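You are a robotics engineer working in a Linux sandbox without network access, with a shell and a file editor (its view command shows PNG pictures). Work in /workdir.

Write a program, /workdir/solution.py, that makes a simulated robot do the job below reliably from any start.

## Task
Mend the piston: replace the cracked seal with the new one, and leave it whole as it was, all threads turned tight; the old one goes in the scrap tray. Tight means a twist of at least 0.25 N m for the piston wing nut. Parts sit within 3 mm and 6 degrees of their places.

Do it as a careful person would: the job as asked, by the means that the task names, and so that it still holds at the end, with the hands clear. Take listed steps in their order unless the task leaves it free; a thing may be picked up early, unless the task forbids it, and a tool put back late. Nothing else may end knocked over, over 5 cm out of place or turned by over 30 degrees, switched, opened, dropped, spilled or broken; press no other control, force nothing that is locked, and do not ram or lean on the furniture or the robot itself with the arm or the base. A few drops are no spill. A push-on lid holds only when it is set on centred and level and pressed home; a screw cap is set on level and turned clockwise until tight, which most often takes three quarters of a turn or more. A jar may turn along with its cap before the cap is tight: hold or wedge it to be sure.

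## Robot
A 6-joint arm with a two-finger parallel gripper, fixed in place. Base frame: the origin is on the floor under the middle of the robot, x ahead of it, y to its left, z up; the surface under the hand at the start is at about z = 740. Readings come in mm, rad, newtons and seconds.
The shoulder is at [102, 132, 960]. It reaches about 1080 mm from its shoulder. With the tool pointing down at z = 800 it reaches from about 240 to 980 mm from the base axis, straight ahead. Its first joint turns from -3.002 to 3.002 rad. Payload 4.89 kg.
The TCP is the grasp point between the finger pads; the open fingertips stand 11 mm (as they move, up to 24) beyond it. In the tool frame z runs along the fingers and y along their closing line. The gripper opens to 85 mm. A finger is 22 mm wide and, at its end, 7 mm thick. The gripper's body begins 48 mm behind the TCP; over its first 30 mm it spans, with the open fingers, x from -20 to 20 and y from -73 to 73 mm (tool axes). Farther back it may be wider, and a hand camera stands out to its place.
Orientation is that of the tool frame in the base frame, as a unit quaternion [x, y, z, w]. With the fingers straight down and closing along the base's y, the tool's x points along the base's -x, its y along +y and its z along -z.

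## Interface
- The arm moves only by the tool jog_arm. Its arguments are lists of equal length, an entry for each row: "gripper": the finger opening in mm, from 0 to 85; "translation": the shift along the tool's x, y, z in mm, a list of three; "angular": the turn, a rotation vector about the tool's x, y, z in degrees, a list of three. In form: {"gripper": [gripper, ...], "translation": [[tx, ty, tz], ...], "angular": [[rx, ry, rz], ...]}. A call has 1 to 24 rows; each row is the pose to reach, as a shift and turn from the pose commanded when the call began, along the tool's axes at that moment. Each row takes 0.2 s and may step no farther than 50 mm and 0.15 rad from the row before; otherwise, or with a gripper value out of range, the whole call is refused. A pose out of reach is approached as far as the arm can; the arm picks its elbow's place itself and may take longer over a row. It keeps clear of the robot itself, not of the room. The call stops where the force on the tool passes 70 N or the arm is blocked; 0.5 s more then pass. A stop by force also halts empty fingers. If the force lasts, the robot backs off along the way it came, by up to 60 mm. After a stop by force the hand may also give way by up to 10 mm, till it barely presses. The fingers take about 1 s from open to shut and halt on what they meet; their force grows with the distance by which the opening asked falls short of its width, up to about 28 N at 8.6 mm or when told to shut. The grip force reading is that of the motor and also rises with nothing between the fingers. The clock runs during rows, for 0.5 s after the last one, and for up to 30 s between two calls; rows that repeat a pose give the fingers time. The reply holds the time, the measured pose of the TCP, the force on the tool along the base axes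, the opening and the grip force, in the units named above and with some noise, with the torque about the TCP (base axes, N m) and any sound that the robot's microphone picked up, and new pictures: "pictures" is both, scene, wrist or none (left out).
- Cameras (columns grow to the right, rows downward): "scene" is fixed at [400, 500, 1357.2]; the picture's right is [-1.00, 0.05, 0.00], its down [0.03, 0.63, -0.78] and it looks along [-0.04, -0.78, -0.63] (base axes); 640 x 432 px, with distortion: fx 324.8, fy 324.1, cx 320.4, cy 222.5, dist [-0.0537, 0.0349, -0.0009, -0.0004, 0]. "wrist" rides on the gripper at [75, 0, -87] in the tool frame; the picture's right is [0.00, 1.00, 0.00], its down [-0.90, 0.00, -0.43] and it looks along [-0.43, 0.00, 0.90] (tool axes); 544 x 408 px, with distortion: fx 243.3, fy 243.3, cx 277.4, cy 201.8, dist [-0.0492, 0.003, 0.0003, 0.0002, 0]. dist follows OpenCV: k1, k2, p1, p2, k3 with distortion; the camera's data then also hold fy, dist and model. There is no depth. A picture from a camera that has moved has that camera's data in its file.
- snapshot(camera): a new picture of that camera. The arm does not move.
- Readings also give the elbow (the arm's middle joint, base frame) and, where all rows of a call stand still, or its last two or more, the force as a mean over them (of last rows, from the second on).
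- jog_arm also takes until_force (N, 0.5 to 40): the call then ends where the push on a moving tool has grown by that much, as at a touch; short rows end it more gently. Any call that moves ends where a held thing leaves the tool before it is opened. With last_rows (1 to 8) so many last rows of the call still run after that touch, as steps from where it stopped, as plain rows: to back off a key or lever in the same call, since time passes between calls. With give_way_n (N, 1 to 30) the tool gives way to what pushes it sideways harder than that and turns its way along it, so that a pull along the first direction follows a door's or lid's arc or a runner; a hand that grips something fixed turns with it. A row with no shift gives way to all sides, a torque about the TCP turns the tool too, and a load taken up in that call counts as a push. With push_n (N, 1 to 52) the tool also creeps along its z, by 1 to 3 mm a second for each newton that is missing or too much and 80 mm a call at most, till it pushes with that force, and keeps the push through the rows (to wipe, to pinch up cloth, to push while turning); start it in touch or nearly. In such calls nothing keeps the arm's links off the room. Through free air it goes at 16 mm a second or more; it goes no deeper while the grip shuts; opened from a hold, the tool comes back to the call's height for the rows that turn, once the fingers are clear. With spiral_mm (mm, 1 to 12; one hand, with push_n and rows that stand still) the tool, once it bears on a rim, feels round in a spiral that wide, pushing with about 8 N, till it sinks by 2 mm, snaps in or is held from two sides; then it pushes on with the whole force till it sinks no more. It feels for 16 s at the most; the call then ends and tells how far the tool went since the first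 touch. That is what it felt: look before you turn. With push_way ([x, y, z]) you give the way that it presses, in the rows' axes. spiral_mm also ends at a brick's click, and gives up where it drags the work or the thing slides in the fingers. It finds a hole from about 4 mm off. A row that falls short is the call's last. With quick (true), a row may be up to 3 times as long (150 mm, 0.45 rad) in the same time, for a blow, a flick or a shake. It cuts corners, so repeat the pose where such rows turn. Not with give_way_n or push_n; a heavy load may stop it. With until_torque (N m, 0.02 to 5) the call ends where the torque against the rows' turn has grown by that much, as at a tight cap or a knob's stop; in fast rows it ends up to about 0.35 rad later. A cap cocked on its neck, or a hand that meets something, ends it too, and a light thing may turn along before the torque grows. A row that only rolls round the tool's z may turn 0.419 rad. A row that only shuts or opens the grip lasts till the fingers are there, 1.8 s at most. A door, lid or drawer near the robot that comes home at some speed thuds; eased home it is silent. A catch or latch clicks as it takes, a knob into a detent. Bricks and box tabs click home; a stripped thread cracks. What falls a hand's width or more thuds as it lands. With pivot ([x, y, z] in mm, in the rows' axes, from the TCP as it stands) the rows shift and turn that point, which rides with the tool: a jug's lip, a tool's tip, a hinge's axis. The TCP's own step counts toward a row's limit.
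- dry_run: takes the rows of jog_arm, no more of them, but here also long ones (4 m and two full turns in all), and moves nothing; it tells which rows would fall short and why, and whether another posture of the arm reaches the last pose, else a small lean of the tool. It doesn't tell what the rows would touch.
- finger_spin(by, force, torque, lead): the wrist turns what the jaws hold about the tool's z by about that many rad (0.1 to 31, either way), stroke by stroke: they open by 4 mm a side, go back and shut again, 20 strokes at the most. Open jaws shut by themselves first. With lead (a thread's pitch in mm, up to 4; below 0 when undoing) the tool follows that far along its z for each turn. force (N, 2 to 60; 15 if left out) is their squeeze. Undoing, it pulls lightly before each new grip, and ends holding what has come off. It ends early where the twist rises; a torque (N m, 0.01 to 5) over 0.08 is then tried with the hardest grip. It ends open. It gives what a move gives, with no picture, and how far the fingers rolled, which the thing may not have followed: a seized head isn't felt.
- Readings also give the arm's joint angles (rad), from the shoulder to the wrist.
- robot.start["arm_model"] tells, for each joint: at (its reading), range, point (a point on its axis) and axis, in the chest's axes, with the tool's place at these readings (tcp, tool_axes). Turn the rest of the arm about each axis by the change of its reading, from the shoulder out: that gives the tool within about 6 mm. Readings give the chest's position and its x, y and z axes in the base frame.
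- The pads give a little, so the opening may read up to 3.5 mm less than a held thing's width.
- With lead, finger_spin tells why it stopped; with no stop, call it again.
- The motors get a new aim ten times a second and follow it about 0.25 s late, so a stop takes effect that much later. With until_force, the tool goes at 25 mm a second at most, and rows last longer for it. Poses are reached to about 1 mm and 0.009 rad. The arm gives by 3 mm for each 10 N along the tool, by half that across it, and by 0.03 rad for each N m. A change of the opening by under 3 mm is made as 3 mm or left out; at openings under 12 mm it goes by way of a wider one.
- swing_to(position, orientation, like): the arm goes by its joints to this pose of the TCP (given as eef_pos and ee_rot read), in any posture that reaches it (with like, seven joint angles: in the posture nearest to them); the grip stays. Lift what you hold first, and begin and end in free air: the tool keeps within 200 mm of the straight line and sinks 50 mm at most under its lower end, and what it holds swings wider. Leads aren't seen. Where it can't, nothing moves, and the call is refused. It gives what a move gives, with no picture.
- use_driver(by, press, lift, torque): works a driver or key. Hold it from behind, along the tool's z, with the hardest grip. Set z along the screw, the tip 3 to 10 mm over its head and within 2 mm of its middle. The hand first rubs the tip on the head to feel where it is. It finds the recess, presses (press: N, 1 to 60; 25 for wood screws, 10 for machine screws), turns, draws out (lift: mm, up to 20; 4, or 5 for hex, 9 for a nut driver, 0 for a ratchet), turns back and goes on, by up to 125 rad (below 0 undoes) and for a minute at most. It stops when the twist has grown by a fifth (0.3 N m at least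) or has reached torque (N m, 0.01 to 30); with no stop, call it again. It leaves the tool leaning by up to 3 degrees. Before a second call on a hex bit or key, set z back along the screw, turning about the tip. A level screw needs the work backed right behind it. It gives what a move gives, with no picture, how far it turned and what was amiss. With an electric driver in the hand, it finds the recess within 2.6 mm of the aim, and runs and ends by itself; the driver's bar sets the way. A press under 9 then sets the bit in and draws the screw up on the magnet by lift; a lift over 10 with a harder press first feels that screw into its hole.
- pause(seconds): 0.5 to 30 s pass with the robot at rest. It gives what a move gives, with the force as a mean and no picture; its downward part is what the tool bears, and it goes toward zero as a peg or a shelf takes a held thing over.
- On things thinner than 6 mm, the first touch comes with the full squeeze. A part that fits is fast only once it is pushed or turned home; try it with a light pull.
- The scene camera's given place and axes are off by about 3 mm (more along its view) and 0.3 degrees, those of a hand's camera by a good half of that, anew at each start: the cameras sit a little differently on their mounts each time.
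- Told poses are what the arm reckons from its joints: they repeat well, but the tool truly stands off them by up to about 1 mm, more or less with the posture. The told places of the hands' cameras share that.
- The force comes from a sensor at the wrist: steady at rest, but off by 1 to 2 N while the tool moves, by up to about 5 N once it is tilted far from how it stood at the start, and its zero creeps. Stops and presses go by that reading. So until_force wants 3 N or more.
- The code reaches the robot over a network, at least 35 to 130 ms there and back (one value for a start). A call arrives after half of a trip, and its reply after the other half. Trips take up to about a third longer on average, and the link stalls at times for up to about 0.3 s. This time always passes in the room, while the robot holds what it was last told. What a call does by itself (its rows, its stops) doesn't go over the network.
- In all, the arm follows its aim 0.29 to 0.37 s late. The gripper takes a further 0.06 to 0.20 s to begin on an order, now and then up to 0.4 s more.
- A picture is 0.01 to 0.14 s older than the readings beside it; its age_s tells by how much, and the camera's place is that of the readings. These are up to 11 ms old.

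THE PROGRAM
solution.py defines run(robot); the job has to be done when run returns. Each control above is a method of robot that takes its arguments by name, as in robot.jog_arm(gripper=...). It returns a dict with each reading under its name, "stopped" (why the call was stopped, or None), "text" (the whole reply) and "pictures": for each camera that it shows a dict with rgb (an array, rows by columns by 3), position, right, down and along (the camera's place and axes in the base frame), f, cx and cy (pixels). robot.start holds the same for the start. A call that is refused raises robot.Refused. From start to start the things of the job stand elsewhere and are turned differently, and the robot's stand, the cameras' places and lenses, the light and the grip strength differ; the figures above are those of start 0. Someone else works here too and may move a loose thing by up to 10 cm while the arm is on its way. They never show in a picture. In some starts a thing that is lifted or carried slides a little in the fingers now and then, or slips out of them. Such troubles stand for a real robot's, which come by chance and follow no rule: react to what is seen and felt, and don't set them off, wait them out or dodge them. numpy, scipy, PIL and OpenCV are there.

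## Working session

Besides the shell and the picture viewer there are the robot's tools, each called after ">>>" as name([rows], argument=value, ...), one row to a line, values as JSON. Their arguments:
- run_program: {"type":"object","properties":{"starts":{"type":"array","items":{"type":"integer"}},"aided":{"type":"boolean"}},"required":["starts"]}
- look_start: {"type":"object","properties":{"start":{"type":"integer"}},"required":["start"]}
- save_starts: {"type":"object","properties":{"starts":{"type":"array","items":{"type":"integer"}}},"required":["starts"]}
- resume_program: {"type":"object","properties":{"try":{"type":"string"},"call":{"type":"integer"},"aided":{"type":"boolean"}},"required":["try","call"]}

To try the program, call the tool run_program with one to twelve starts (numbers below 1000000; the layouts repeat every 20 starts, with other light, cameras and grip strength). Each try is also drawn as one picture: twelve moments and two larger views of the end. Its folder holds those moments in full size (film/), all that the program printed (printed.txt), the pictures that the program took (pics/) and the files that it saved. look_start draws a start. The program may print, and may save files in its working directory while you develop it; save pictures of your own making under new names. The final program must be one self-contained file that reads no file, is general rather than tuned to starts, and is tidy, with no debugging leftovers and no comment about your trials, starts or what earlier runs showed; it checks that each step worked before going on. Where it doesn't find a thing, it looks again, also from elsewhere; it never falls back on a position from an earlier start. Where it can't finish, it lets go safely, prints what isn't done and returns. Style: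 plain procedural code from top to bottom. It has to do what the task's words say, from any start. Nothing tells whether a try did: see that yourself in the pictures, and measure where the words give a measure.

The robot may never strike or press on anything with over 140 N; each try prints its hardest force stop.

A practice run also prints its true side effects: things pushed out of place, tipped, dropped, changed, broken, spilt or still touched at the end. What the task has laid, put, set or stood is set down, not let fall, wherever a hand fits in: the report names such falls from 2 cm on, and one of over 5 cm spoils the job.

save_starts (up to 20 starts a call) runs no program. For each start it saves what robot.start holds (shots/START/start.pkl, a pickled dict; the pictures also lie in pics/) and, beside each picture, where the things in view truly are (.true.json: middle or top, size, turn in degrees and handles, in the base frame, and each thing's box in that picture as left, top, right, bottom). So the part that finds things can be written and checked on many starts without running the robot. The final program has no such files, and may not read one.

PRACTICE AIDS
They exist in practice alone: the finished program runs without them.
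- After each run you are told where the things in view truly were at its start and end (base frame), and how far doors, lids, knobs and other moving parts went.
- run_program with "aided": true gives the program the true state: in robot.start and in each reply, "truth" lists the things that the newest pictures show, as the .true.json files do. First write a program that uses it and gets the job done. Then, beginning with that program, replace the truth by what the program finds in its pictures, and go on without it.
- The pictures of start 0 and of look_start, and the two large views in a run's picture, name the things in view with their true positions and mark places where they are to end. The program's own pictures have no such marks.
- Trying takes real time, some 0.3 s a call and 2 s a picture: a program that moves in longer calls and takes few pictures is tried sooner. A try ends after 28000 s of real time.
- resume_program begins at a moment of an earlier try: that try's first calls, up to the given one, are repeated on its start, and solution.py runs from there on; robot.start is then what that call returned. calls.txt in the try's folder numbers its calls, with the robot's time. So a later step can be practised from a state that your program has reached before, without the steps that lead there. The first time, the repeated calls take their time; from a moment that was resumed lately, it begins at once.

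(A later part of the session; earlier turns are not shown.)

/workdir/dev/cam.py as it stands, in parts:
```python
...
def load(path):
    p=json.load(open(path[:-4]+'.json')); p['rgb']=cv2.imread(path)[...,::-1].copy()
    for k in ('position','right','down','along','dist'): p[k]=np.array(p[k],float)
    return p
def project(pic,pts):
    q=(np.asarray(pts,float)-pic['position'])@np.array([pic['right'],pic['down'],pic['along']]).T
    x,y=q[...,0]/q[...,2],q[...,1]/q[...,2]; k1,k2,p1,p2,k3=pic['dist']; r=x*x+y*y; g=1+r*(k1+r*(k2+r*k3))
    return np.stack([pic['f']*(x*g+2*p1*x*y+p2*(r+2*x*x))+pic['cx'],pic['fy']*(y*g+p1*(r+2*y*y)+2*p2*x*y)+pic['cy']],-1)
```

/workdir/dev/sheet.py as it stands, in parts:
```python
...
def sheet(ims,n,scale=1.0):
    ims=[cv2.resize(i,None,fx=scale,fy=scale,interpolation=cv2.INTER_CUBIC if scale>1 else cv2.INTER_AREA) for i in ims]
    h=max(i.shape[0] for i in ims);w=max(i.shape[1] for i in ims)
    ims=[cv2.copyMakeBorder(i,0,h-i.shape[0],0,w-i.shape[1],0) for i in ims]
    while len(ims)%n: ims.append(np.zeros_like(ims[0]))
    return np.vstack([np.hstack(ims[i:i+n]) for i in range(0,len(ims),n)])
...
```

```bash
cd /workdir; ls runs/012_start1 | head -100 | tr '\n' ' '; echo; cat dev/cam.py dev/sheet.py; cat runs/012_start7/printed.txt | cut -c1-260
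```

```text
calls.txt d000.png d001.png d002.png d003.png d004.png d005.png d006.png d007.png d008.png d009.png d010.png d011.png d012.png d013.png d014.png d015.png d016.png d017.png d018.png d019.png d020.png d021.png d022.png d023.png d024.png d025.png d026.png d027.png d028.png d029.png d030.png d031.png d032.png d033.png d034.png d035.png d036.png d037.png d038.png d039.png d040.png d041.png d042.png d043.png d044.png d045.png d046.png d047.png d048.png d049.png d050.png d051.png d052.png d053.png d054.png d055.png d056.png film film.png log.pkl pics printed.txt solution.py 
import json,cv2,numpy as np
def load(path):
    p=json.load(open(path[:-4]+'.json')); p['rgb']=cv2.imread(path)[...,::-1].copy()
    for k in ('position','right','down','along','dist'): p[k]=np.array(p[k],float)
    return p
def project(pic,pts):
    q=(np.asarray(pts,float)-pic['position'])@np.array([pic['right'],pic['down'],pic['along']]).T
    x,y=q[...,0]/q[...,2],q[...,1]/q[...,2]; k1,k2,p1,p2,k3=pic['dist']; r=x*x+y*y; g=1+r*(k1+r*(k2+r*k3))
    return np.stack([pic['f']*(x*g+2*p1*x*y+p2*(r+2*x*x))+pic['cx'],pic['fy']*(y*g+p1*(r+2*y*y)+2*p2*x*y)+pic['cy']],-1)
import sys,cv2,numpy as np
def sheet(ims,n,scale=1.0):
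    ims=[cv2.resize(i,None,fx=scale,fy=scale,interpolation=cv2.INTER_CUBIC if scale>1 else cv2.INTER_AREA) for i in ims]
    h=max(i.shape[0] for i in ims);w=max(i.shape[1] for i in ims)
    ims=[cv2.copyMakeBorder(i,0,h-i.shape[0],0,w-i.shape[1],0) for i in ims]
    while len(ims)%n: ims.append(np.zeros_like(ims[0]))
    return np.vstack([np.hstack(ims[i:i+n]) for i in range(0,len(ims),n)])
if __name__=='__main__':
    out,n,sc=sys.argv[1],int(sys.argv[2]),float(sys.argv[3])
    ims=[]
    for f in sys.argv[4:]:
        im=cv2.imread(f); cv2.putText(im,f.split('/')[-1][:14],(3,14),0,0.45,(0,255,255),1); ims.append(im)
    cv2.imwrite(out,sheet(ims,n,sc))
strokes 13 [-0.51, -0.65, -1.33] 22.0
  carry piston wing nut t 142.1 rel [-0.2  0.3 13.3] tilt 0 w 22.0
DROP piston wing nut 145.2 [482.8, -7.5, 924.4] 10.3 stopped in row 12: the held thing left the tool; the commanded pose is now the measured one ['heard: thud', 'stopped in row 12: the held thing left the tool; the commanded pose is now the measured one']
  FELL {'name': 'piston wing nut', 'centre': [500.0, -15.0, 751.0], 'size': [48.0, 24.0, 23.0], 'yaw': -8.0, 'tilt': 0, 'foot_top_z': [740.0, 763.0]} piston [600. -50.]
  MOVED piston wing nut [483.  -8.] {'name': 'piston wing nut', 'centre': [500.0, -15.0, 751.0], 'size': [48.0, 24.0, 23.0], 'yaw': -8.0, 'tilt': 0, 'foot_top_z': [740.0, 763.0]}
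  pick piston wing nut yaw 0.16 tilt 0 room 17.9 23.5
  gripped piston wing nut t 159.4 rel [ 0.6  0.1 13.8] tilt 0 w 23.5
  carry piston wing nut t 160.8 rel [ 0.9 -0.4 13.7] tilt 0 w 23.5
  low piston wing nut t 164.6 rel [ 0.8 -0.4 14.4] tilt 0 w 23.5
  set piston wing nut [483.  -7.] room 29.1 [481.0, -8.0, 751.0] 0
  carry brass follower t 179.1 rel [-0.2  0.5 18.9] tilt 0 w 41.6
  low brass follower t 182.7 rel [-1.  -0.1 19. ] tilt 0 w 41.6
  set brass follower [483. -93.] room 18.4 [484.0, -93.0, 745.0] 0
  carry seal t 198.3 rel [-0.3  0.  13.9] tilt 0 w 55.2
  low seal t 201.9 rel [ 0.4 -0.4 13.7] tilt 0 w 55.2
  set seal [ 538. -158.] room 21.3 [537.0, -158.0, 747.0] 0
  carry piston spacer t 218.8 rel [ 0.5 -0.3 12.4] tilt 0 w 45.1
  low piston spacer t 222.3 rel [ 1.6 -0.3 11.9] tilt 0 w 45.1
  set piston spacer [643.  67.] room 25.6 [642.0, 68.0, 752.0] 0
  carry cracked seal t 239.5 rel [ 0.2 -0.3 14.1] tilt 0 w 55.2
  low cracked seal t 244.3 rel [ 1.  -0.5 14.8] tilt 1 w 55.2
  set cracked seal [ 694. -229.] room 7.2 [694.0, -229.0, 751.0] 0
  pick seal yaw 0.1 tilt 0 room 16.3 54.3
  gripped seal t 262.8 rel [-0.3  0.1 13.6] tilt 0 w 54.3
  over seal t 267.6 rel [ 0.6  0.3 13. ] tilt 1 w 54.3
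  sunk 6.8 [-1.1, -0.1, 4.4]
  home 0.2 [-3.2, -0.5, 14.1]
  on [600.0, -50.0, 822.0] 0 [815.0, 829.0]
  pick piston spacer yaw 0.3 tilt 0 room 25.6 45.1
  gripped piston spacer t 289.9 rel [-0.4 -0.3 11. ] tilt 0 w 45.1
  over piston spacer t 294.7 rel [-0.8 -0.3 10.6] tilt 0 w 45.1
  sunk 8.2 [-0.2, -0.7, -0.6]
  home 0.0 [-4.2, 0.8, 13.5]
  on [601.0, -50.0, 841.0] 0 [829.0, 853.0]
  pick seal yaw 0.3 tilt 0 room 21.3 55.7
  gripped seal t 315.5 rel [-0.4 -0.4 13.8] tilt 0 w 55.7
  over seal t 321.9 rel [ 0.1  0.3 13.6] tilt 0 w 55.7
  sunk 8.4 [-1.6, -0.4, 2.9]
  home 0.0 [-2.9, 0.7, 15.4]
  on [601.0, -50.0, 850.0] 0 [843.0, 857.0]
  pick brass follower yaw 0.3 tilt 0 room 18.4 41.6
  gripped brass follower t 342.0 rel [-0.4 -0.3 18.5] tilt 0 w 41.6
  over brass follower t 346.8 rel [ 0.6  0.2 18.7] tilt 0 w 41.6
  sunk 8.6 [-0.6, -0.6, -0.5]
  home -0.3 [-3.2, 0.4, 11.9]
  on [600.0, -50.0, 862.0] 0 [857.0, 867.0]
  pick piston wing nut yaw 0.3 tilt 0 room 36.9 23.5
  gripped piston wing nut t 366.6 rel [ 0.1 -0.3 14. ] tilt 0 w 23.5
  over piston wing nut t 374.1 rel [ 0.5  0.1 13.9] tilt 0 w 23.5
strokes 13 [0.03, 0.03, -0.08] -1.236
  T 0.18 23.5  T 0.39 23.5  T 0.51 23.5  T 0.71 24.0
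end [('seal', [600.0, -50.0, 822.0], 22.0, 0), ('piston spacer', [601.0, -50.0, 841.0], -90.0, 0), ('seal', [601.0, -50.0, 850.0], -90.0, 0), ('brass follower', [600.0, -50.0, 862.0], -86.0, 0), ('piston wing nut', [600.0, -50.0, 878.0], 85.0, 0), ('cracked se
```

```bash
cd /workdir; grep -H -E "DROP|FELL|MOVED|late|GAVE|spiral" runs/012_*/printed.txt | cut -c1-330
```

```text
runs/012_start1/printed.txt:  spiral  [-0.469, 0.483, 0.0, 1.801, 2.288, 1.571, -0.246]|elbow: [239.0, -83.2, 1336.1]|joints allow a turn about the tool's z of: [3.316, -2.793]|the tool went since the first touch: [0.3, 0.6, -45.9]|chest position: [-0.1, 0.1, 960.1]|chest axes: [[1.0, 0.0, 0.0001], [0.0, 1.0, 0.0], [-0.0001, 0.0
runs/012_start1/printed.txt:  spiral  the tool's z of: [3.316, -2.793]|the tool went since the first touch: [-0.2, 0.5, -19.4]|chest position: [0.0, 0.1, 960.1]|chest axes: [[1.0, 0.0, 0.0], [0.0, 1.0, 0.0], [0.0, 0.0, 1.0]]|stopped in row 2: it sank and bears again, or is held from two sides; the commanded pose is now the measu
runs/012_start10/printed.txt:  spiral the tool's z of: [3.316, -2.793]|the tool went since the first touch: [0.4, 0.0, -19.4]|chest position: [-0.1, -0.2, 960.1]|chest axes: [[1.0, 0.0, 0.0], [0.0, 1.0, 0.0], [0.0, 0.0, 1.0]]|stopped in row 2: it sank and bears again, or is held from two sides; the commanded pose is now the meas
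runs/012_start14/printed.txt:  spiral  the tool's z of: [3.142, -2.793]|the tool went since the first touch: [0.2, 0.0, -19.9]|chest position: [-0.0, 0.0, 960.0]|chest axes: [[1.0, 0.0, 0.0], [0.0, 1.0, 0.0], [0.0, 0.0, 1.0]]|stopped in row 2: it sank and bears again, or is held from two sides; the commanded pose is now the meas
runs/012_start3/printed.txt:  MOVED piston wing nut [ 477. -178.] {'name': 'piston wing nut', 'centre': [518.0, -103.0, 751.0], 'size': [48.0, 24.0, 23.0], 'yaw': -18.0, 'tilt': 0, 'foot_top_z': [740.0, 763.0]}
runs/012_start4/printed.txt:DROP piston spacer 200.2 [700.0, -149.7, 914.6] 34.4 stopped in row 8: the held thing left the tool; the commanded pose is now the measured one ['stopped in row 8: the held thing left the tool; the commanded pose is now the measured one']
runs/012_start4/printed.txt:  FELL {'name': 'piston spacer', 'centre': [699.0, -149.0, 841.0], 'size': [46.0, 43.0, 24.0], 'yaw': -84.0, 'tilt': 0, 'foot_top_z': [829.0, 853.0]} piston [ 700. -150.]
runs/012_start4/printed.txt:GAVE UP awkward {'name': 'piston spacer', 'centre': [699.0, -149.0, 841.0], 'size': [46.0, 43.0, 24.0], 'yaw': -84.0, 'tilt': 0, 'foot_top_z': [829.0, 853.0]}
runs/012_start6/printed.txt:  spiral he tool's z of: [3.142, -2.793]|the tool went since the first touch: [-0.4, 0.1, -20.1]|chest position: [-0.0, -0.0, 960.0]|chest axes: [[1.0, 0.0, 0.0], [0.0, 1.0, 0.0], [0.0, 0.0, 1.0]]|stopped in row 2: it sank and bears again, or is held from two sides; the commanded pose is now the measu
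runs/012_start7/printed.txt:DROP piston wing nut 145.2 [482.8, -7.5, 924.4] 10.3 stopped in row 12: the held thing left the tool; the commanded pose is now the measured one ['heard: thud', 'stopped in row 12: the held thing left the tool; the commanded pose is now the measured one']
runs/012_start7/printed.txt:  FELL {'name': 'piston wing nut', 'centre': [500.0, -15.0, 751.0], 'size': [48.0, 24.0, 23.0], 'yaw': -8.0, 'tilt': 0, 'foot_top_z': [740.0, 763.0]} piston [600. -50.]
runs/012_start7/printed.txt:  MOVED piston wing nut [483.  -8.] {'name': 'piston wing nut', 'centre': [500.0, -15.0, 751.0], 'size': [48.0, 24.0, 23.0], 'yaw': -8.0, 'tilt': 0, 'foot_top_z': [740.0, 763.0]}
runs/012_start9/printed.txt:  spiral l's z of: [3.142, -2.793]|the tool went since the first touch: [-0.1, 0.1, -27.3]|chest position: [0.1, -0.1, 959.8]|chest axes: [[1.0, 0.0, -0.0001], [0.0, 1.0, 0.0], [0.0001, 0.0, 1.0]]|stopped in row 2: it sank and bears again, or is held from two sides; the commanded pose is now the measu
```

```bash
cd /workdir; python3 - <<'E'
import pickle
L=pickle.load(open('runs/012_start1/log.pkl','rb'))
for i,l in enumerate(L): print(i,l['tag'],l['pos'].round(),round(l['width']), end=' | ')
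E
python3 dev/sheet.py v.png 3 1 runs/012_start1/d00{0,1,2,3,4,5,6,7,8}.png
```

```text
0 overview [ 650. -150. 1070.] 85 | 1 overview [ 650. -150. 1070.] 85 | 2 overview [ 650. -150. 1070.] 85 | 3 calib [ 650. -150.  925.] 85 | 4 calib [ 651. -150.  925.] 85 | 5 calib [ 651. -150.  925.] 85 | 6 calib [ 718. -166.  926.] 85 | 7 at nut [ 650. -150.  892.] 58 | 8 carry piston wing nut [ 650. -150.  925.] 24 | 9 low piston wing nut [ 527. -128.  798.] 24 | 10 set piston wing nut [ 527. -128.  826.] 37 | 11 above brass follower [ 651. -150.  925.] 57 | 12 carry brass follower [ 650. -150.  915.] 41 | 13 low brass follower [ 541. -213.  796.] 41 | 14 set brass follower [ 542. -212.  824.] 54 | 15 above seal [ 650. -150.  924.] 70 | 16 carry seal [ 650. -150.  915.] 54 | 17 low seal [650. -25. 793.] 54 | 18 set seal [650. -25. 821.] 68 | 19 above piston spacer [ 650. -150.  924.] 60 | 20 carry piston spacer [ 650. -150.  915.] 44 | 21 low piston spacer [ 562. -301.  795.] 44 | 22 set piston spacer [ 562. -302.  824.] 58 | 23 above cracked seal [ 649. -151.  925.] 70 | 24 carry cracked seal [ 650. -150.  916.] 54 | 25 low cracked seal [ 715. -238.  797.] 54 | 26 set cracked seal [ 715. -238.  826.] 64 | 27 far seal [566. -44. 940.] 70 | 28 near seal [568. -44. 807.] 70 | 29 around seal [568. -44. 761.] 70 | 30 gripped seal [568. -44. 762.] 56 | 31 over seal [ 650. -150.  919.] 56 | 32 on seal [ 650. -150.  916.] 70 | 33 far piston spacer [ 562. -302.  939.] 60 | 34 near piston spacer [ 561. -301.  808.] 60 | 35 around piston spacer [ 562. -301.  762.] 60 | 36 gripped piston spacer [ 562. -301.  762.] 44 | 37 over piston spacer [ 650. -150.  918.] 44 | 38 on piston spacer [ 650. -149.  919.] 60 | 39 far seal [650. -25. 940.] 70 | 40 near seal [650. -24. 805.] 70 | 41 around seal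 [650. -24. 761.] 70 | 42 gripped seal [650. -24. 761.] 54 | 43 over seal [ 650. -150.  918.] 54 | 44 on seal [ 650. -150.  919.] 70 | 45 far brass follower [ 541. -213.  940.] 56 | 46 near brass follower [ 541. -213.  809.] 56 | 47 around brass follower [ 541. -213.  763.] 56 | 48 gripped brass follower [ 541. -213.  764.] 40 | 49 over brass follower [ 650. -151.  918.] 40 | 50 on brass follower [ 650. -149.  919.] 56 | 51 far piston wing nut [ 528. -128.  940.] 38 | 52 near piston wing nut [ 526. -127.  810.] 38 | 53 around piston wing nut [ 527. -128.  765.] 38 | 54 gripped piston wing nut [ 527. -128.  765.] 24 | 55 over piston wing nut [ 650. -150.  917.] 24 | 56 done [ 650. -150.  930.] 58 | 
```

View /workdir/v.png

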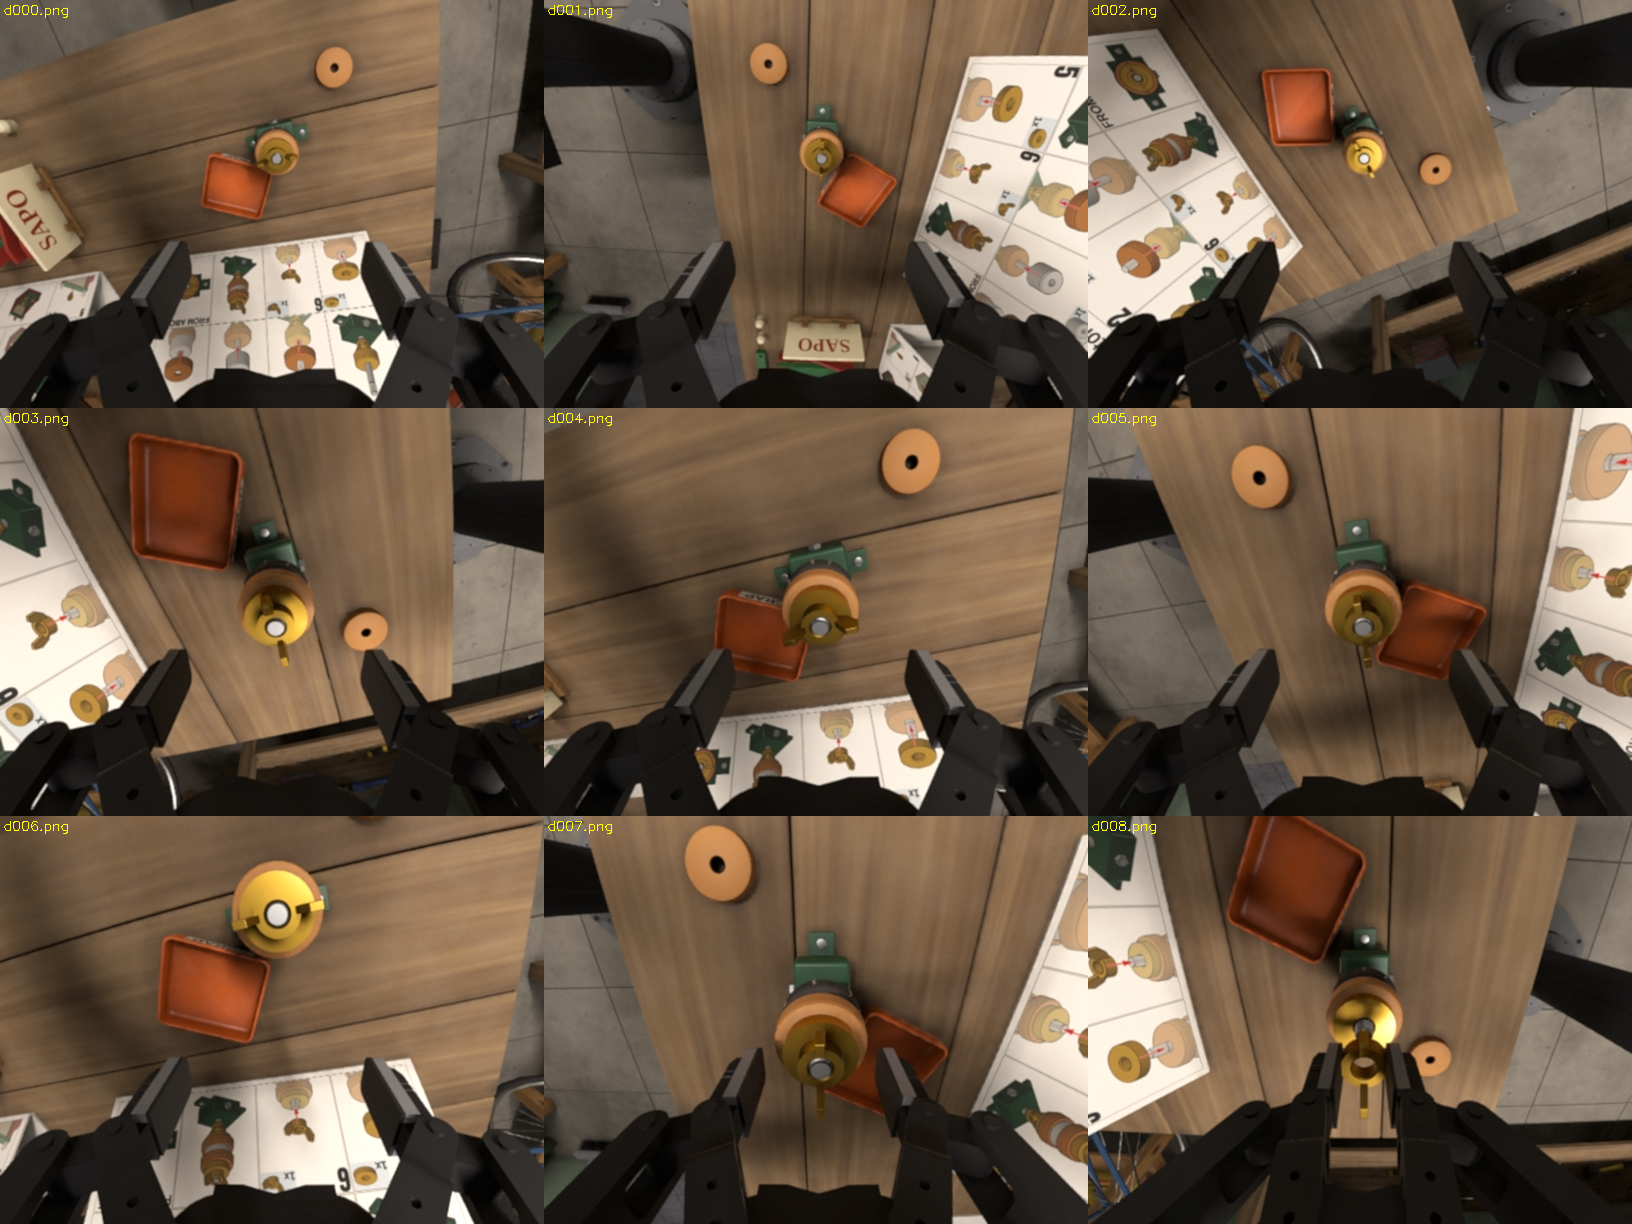

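```bash
cd /workdir; python3 dev/sheet.py v.png 4 0.8 runs/012_start1/d0{27,28,29,30,31,32,33,34,37,38,45,46,49,51,52,55}.png
```

```text
(no output)
```

View /workdir/v.png

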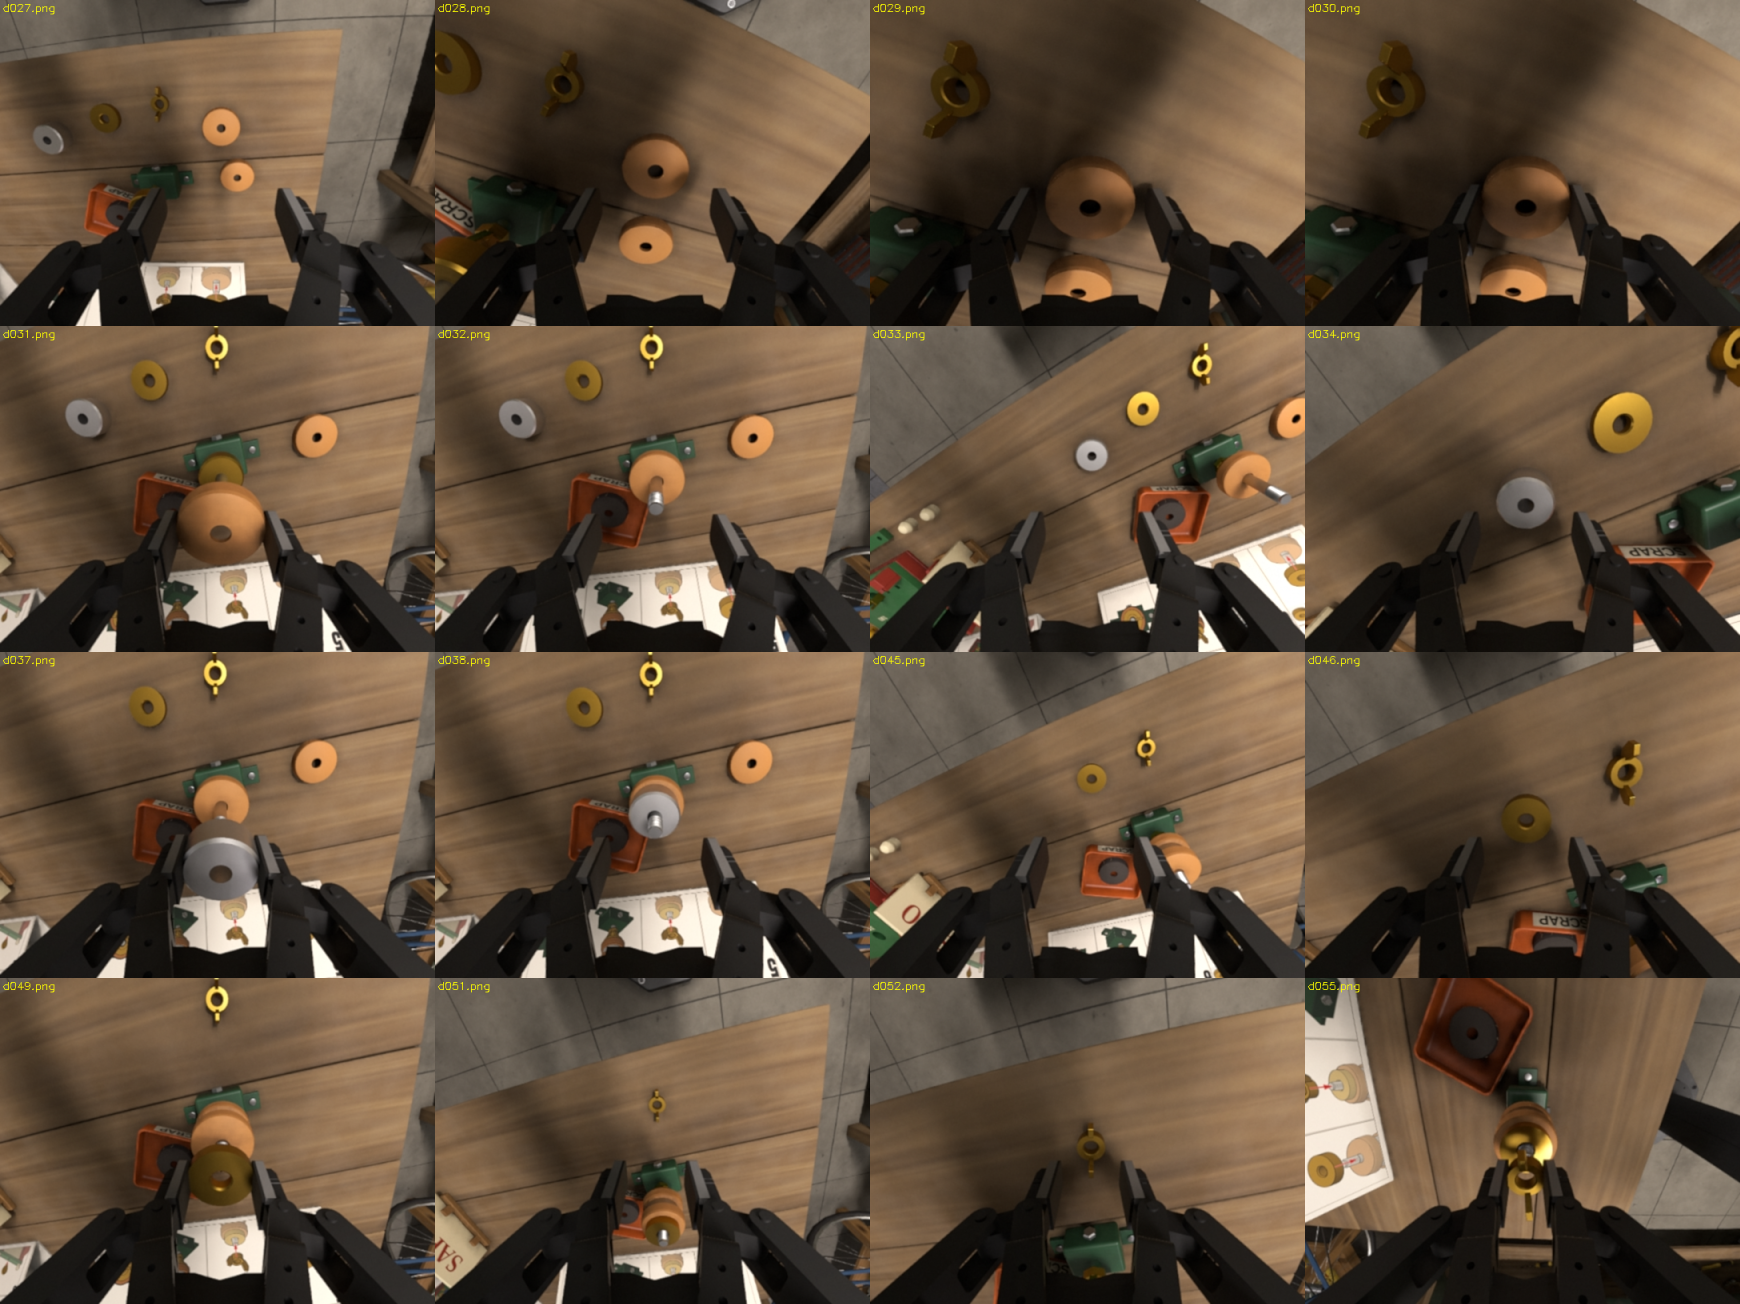

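```bash
cd /workdir; python3 dev/sheet.py v.png 4 0.8 runs/012_start{1,2,3,4,5,6,7,8,9,10,11,14}/d000.png
```

```text
(no output)
```

View /workdir/v.png

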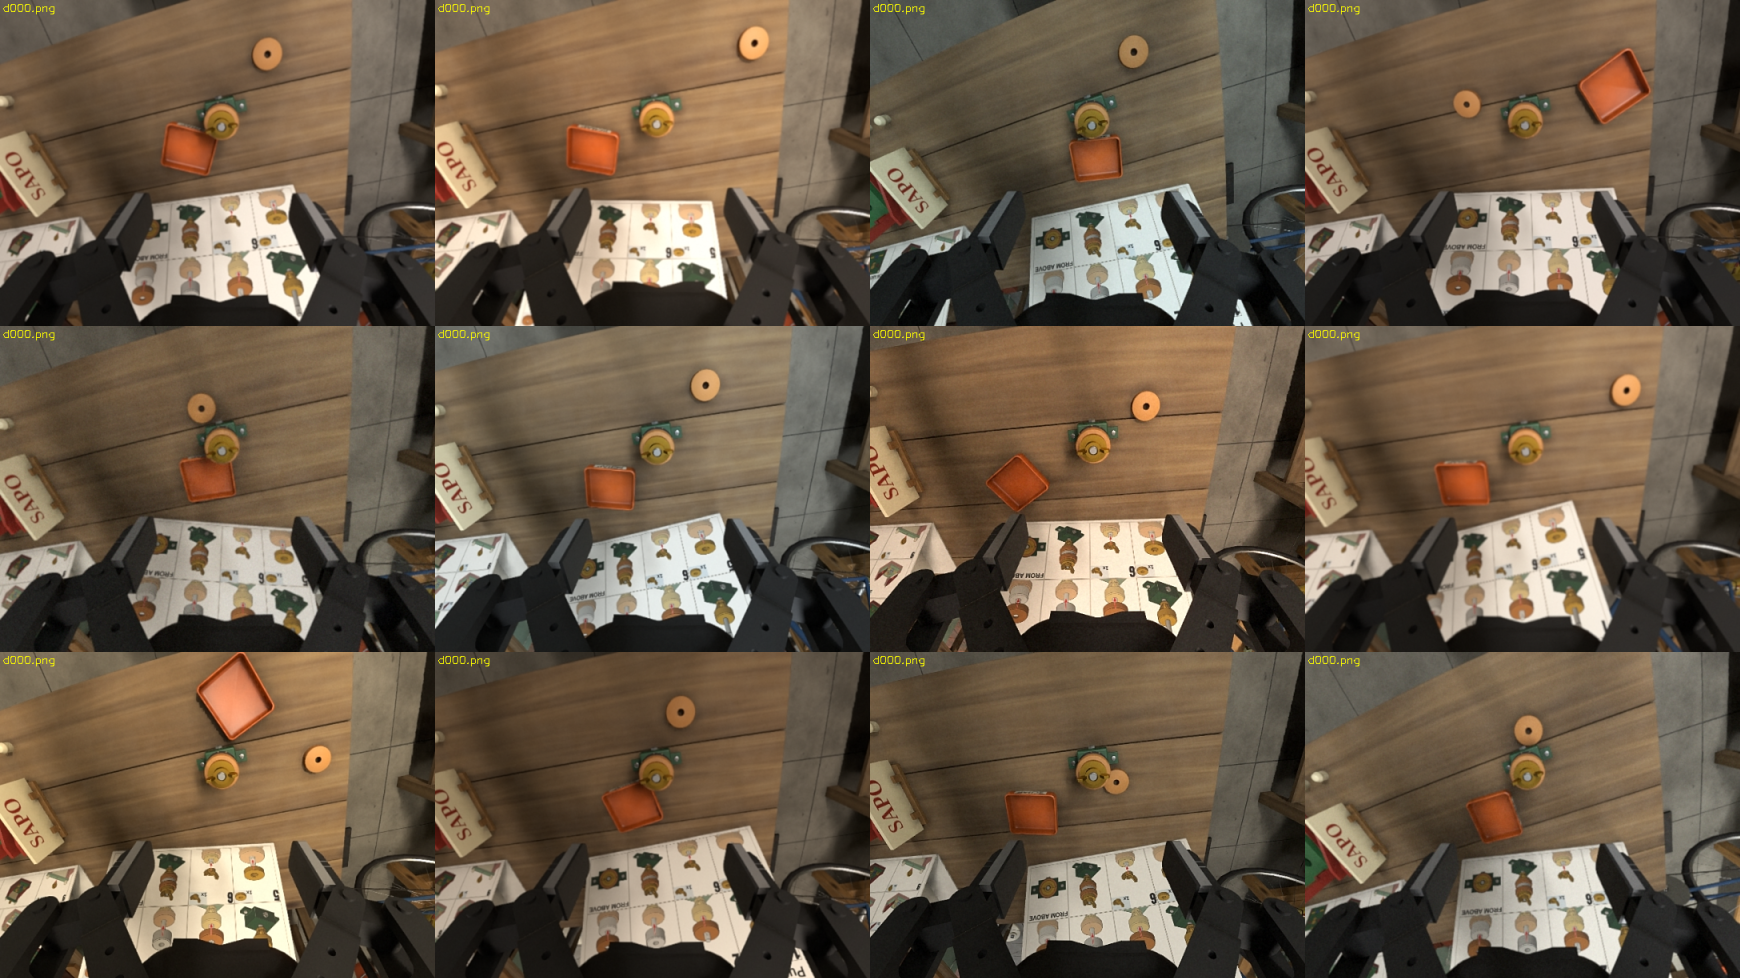

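```bash
cd /workdir; cat > dev/data.py <<'E'
import pickle,glob,cv2,numpy as np,os
def runlog(d):
    L=pickle.load(open(d+'/log.pkl','rb'))
    for i,l in enumerate(L):
        l['file']=d+'/d%03d.png'%i
        for k in ('position','right','down','along','dist'): l['pic'][k]=np.array(l['pic'][k],float)
    return L
def pic_of(l):
    p=dict(l['pic']); p['rgb']=cv2.imread(l['file'])[...,::-1].copy(); return p
def runs(pat='012'):
    return sorted(glob.glob('/workdir/runs/%s_start*'%pat),key=lambda s:int(s.split('start')[-1]))
E
cat > dev/colours.py <<'E'
import sys; sys.path.insert(0,'dev')
from data import *; from cam import project
def samp(pic,pts):
    uv=project(pic,pts); ok=(uv[:,0]>3)&(uv[:,0]<540)&(uv[:,1]>3)&(uv[:,1]<225)
    if ok.mean()<0.99: return None
    return pic['rgb'][uv[:,1].round().astype(int),uv[:,0].round().astype(int)].astype(float)
def ch(c): l=np.log(c+4); return np.stack([l[...,0]-l[...,1],l[...,1]-l[...,2],l[...,1]],-1)
t=np.linspace(0,6.28,24); ring=np.c_[np.cos(t),np.sin(t),0*t]
out={}
for d in runs():
    L=runlog(d); p=pic_of(L[0])
    wood=np.median(ch(p['rgb'][60:200,120:420].reshape(-1,3).astype(float)),0)
    print(d[-7:],wood.round(2))
    for l in L:
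        if not l['tag'].split()[0] in('far','near','over','overview','above'): continue
        p=pic_of(l)
        for th in l['truth']:
            r={'seal':18,'cracked seal':18,'piston spacer':15,'brass follower':14,'piston wing nut':9.5,'scrap tray':38}.get(th['name'])
            if r is None or th['foot_top_z'][0]>745: continue
            z={'piston wing nut':751,'scrap tray':744}.get(th['name'],th['foot_top_z'][1])
            s=samp(p,ring*r+[*th['centre'][:2],z])
            if s is None: continue
            out.setdefault(th['name'],[]).append(np.median(ch(s),0)-wood)
        if l['tag'].startswith('near'):
            s=ch(cv2.blur(p['rgb'],(5,5))[20:200:30,150:400:40].reshape(-1,3).astype(float))-wood
            out.setdefault('wood',[]).extend(s)
im=np.full((700,1400,3),255,np.uint8)
cols={'wood':(150,150,150),'seal':(0,140,255),'cracked seal':(0,0,0),'piston spacer':(255,0,0),'brass follower':(0,200,0),'piston wing nut':(200,200,0),'scrap tray':(0,0,255)}
for k,c in cols.items():
    v=np.array(out[k]); print(k,len(v),np.percentile(v,[3,50,97],axis=0).T.round(2).tolist())
    for a,b,g in v:
        cv2.circle(im,(int(250+a*350),int(480-b*280)),2,c,-1); cv2.circle(im,(int(1100+g*220),int(480-b*280)),2,c,-1)
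cv2.imwrite('v.png',im)
E
python3 dev/colours.py
```

```text
_start1 [0.24 0.3  4.57]
_start2 [0.27 0.34 4.8 ]
_start3 [0.12 0.24 4.51]
_start4 [0.23 0.28 4.52]
_start5 [0.21 0.3  4.51]
_start6 [0.14 0.23 4.7 ]
_start7 [0.29 0.37 4.62]
_start8 [0.24 0.3  4.69]
_start9 [0.26 0.39 4.71]
start10 [0.26 0.35 4.32]
start11 [0.21 0.31 4.51]
start14 [0.18 0.26 4.58]
wood 2520 [[-0.16, -0.01, 0.09], [-0.18, 0.0, 0.29], [-0.99, -0.15, 0.23]]
seal 167 [[0.05, 0.14, 0.18], [0.16, 0.22, 0.26], [-0.12, 0.31, 0.48]]
cracked seal 15 [[-0.13, -0.12, -0.06], [-0.23, -0.22, -0.15], [-1.32, -0.57, -0.42]]
piston spacer 44 [[-0.23, -0.19, -0.16], [-0.32, -0.27, -0.21], [0.04, 0.57, 1.03]]
brass follower 124 [[-0.27, 0.04, 0.08], [-0.28, 0.72, 0.97], [-0.68, 0.17, 0.97]]
piston wing nut 163 [[-0.19, 0.03, 0.09], [-0.14, 0.57, 0.89], [-0.71, 0.18, 0.87]]
scrap tray 41 [[0.18, 0.49, 0.56], [-0.09, 0.3, 0.49], [-1.21, -0.13, 0.23]]
```

View /workdir/v.png

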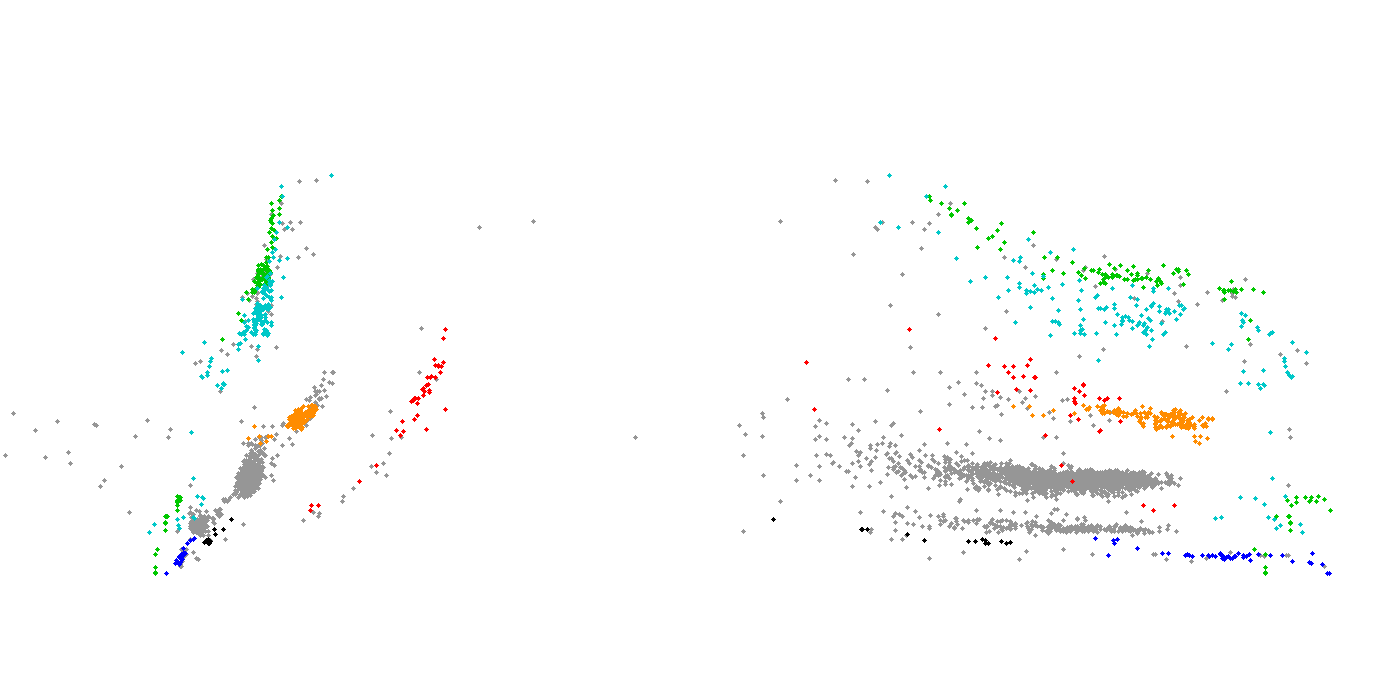

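```bash
cd /workdir; cat > dev/crops.py <<'E'
import sys; sys.path.insert(0,'dev')
from data import *; from cam import project; from sheet import sheet
tag=sys.argv[1]; half=int(sys.argv[2]); ims=[]
R=runs()
for kind in ('seal','piston spacer','brass follower','piston wing nut'):
    row=[]
    for d in R:
        L=[l for l in runlog(d) if l['tag']==tag+' '+kind]
        if not L: continue
        l=L[-1]; p=pic_of(l)
        t=min([t for t in l['truth'] if t['name']==kind],key=lambda t:np.linalg.norm(t['centre']-l['pos']))
        u,v=project(p,t['centre']).round().astype(int)
        row.append(cv2.resize(p['rgb'][v-half:v+half,u-half:u+half,::-1],(215,215),interpolation=cv2.INTER_CUBIC))
    ims+=row[:8]
cv2.imwrite(sys.argv[3],sheet(ims,8))
E
python3 dev/crops.py near 52 a.png; python3 dev/crops.py over 66 b.png; python3 -c "
import cv2,numpy as np
cv2.imwrite('v.png',np.vstack([cv2.imread('a.png'),cv2.imread('b.png')]))"
```

```text
(no output)
```

View /workdir/v.png

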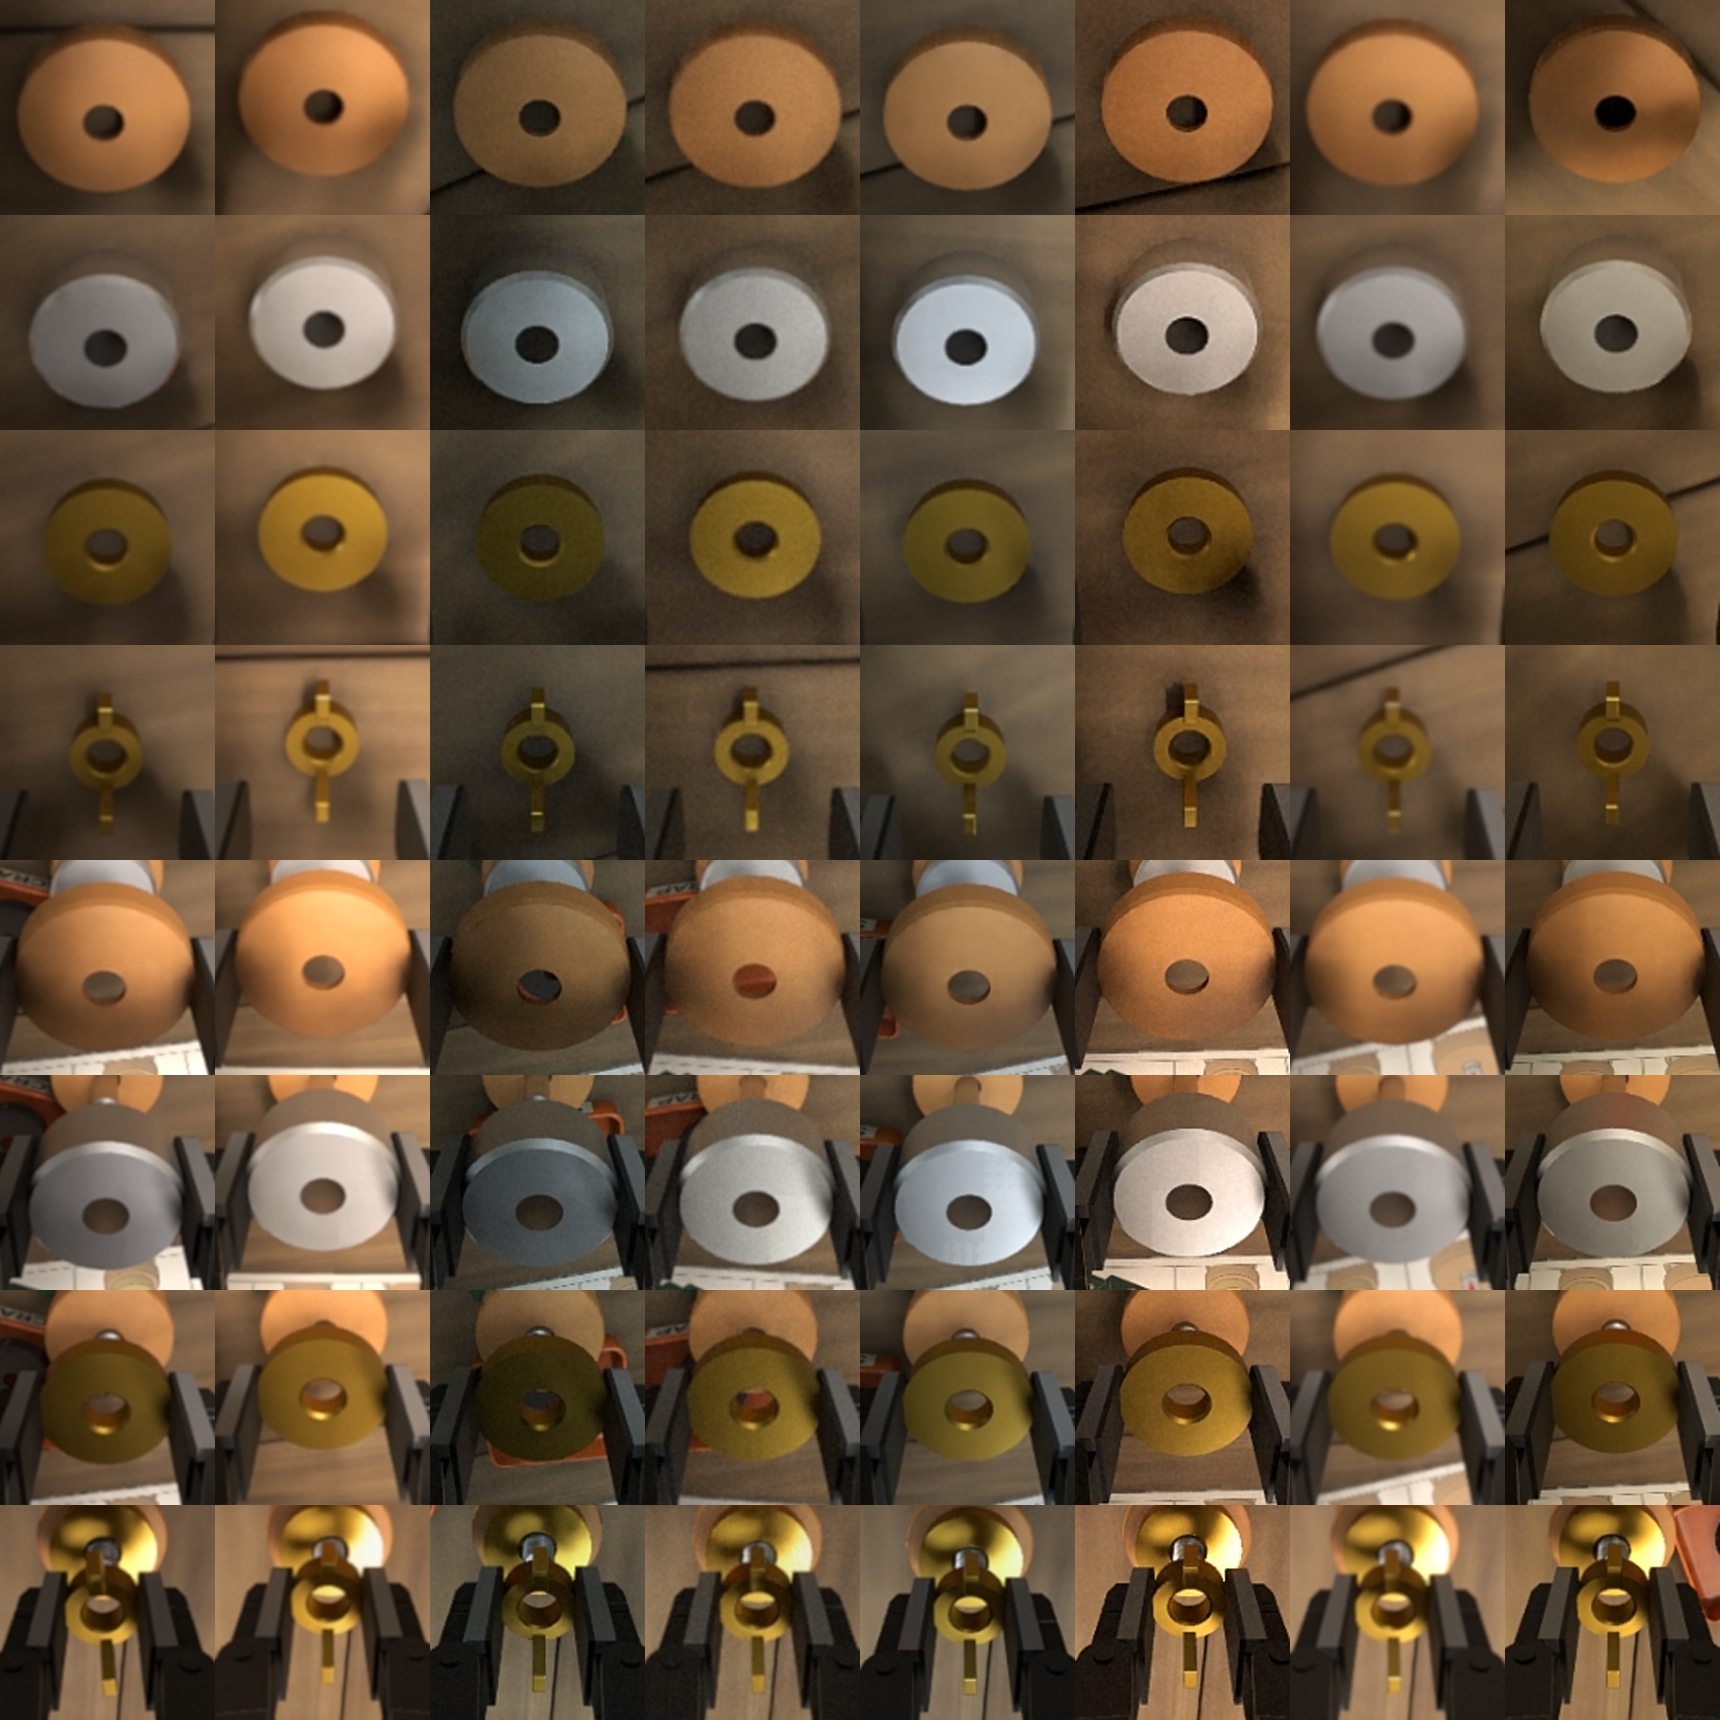

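```bash
cd /workdir; python3 - <<'E'
import sys; sys.path.insert(0,'dev')
from data import *
for d in runs():
    L=runlog(d); prev=None
    for l in L:
        w=l['tag'].split()
        if w[0] in('carry','low','gripped','over'):
            kind=' '.join(w[1:]); t=min([t for t in l['truth'] if t['name']==kind],key=lambda t:np.linalg.norm(t['centre']-l['pos']))
            rel=(t['centre']-l['pos'])@l['axes']
            if w[0] in('low','over') and prev is not None and prev[0]==kind:
                if np.linalg.norm(rel-prev[1])>1.8 or t['tilt']>2: print(d[-7:],l['tag'],prev[1].round(1),rel.round(1),t['tilt'])
            elif abs(rel[0])>1.6 or t['tilt']>2: print(d[-7:],l['tag'],rel.round(1),t['tilt'])
            prev=(kind,rel)
E
tail -c 600 runs/012_start2/printed.txt
```

```text
_start3 carry piston wing nut [-1.7  0.7 14. ] 1
_start3 carry cracked seal [ 0.7  0.6 15. ] 4
_start3 low cracked seal [ 0.7  0.6 15. ] [ 0.2  0.3 15. ] 4
_start3 over piston wing nut [ 0.2  1.1 12.9] [-1.8  0.2 13.9] 0
 nut t 357.2 rel [ 0.4 -0.1 13. ] tilt 0 w 23.5
  over piston wing nut t 364.3 rel [ 0.7 -0.8 13.6] tilt 0 w 23.5
strokes 13 [0.03, -0.03, -0.15] -0.625
  T 0.45 22.5  T 0.45 22.5  T 0.4 22.9  T 0.4 23.1  T 0.41 23.1  T 0.33 23.1  T 0.36 23.5  T 0.48 23.5  T 0.46 23.5  T 0.47 23.5  T 0.9 23.5
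end [('seal', [801.0, -150.0, 822.0], -38.0, 0), ('piston spacer', [800.0, -150.0, 841.0], -89.0, 0), ('seal', [800.0, -150.0, 850.0], -90.0, 0), ('brass follower', [799.0, -149.0, 862.0], -90.0, 0), ('piston wing nut', [800.0, -150.0, 878.0], 32.0, 0), ('cracked seal', [863.0, -308.0, 751.0], -63.0, 0)]
```

```bash
cd /workdir; ls shots/3 shots/3/pics; python3 dev/sheet.py v.png 3 0.9 shots/{3,11,16}/pics/*scene.png shots/{3,11,16}/pics/*wrist.png
```

```text
shots/3:
pics
start.pkl

shots/3/pics:
000_scene.json
000_scene.png
000_scene.true.json
000_wrist.json
000_wrist.png
000_wrist.true.json
```

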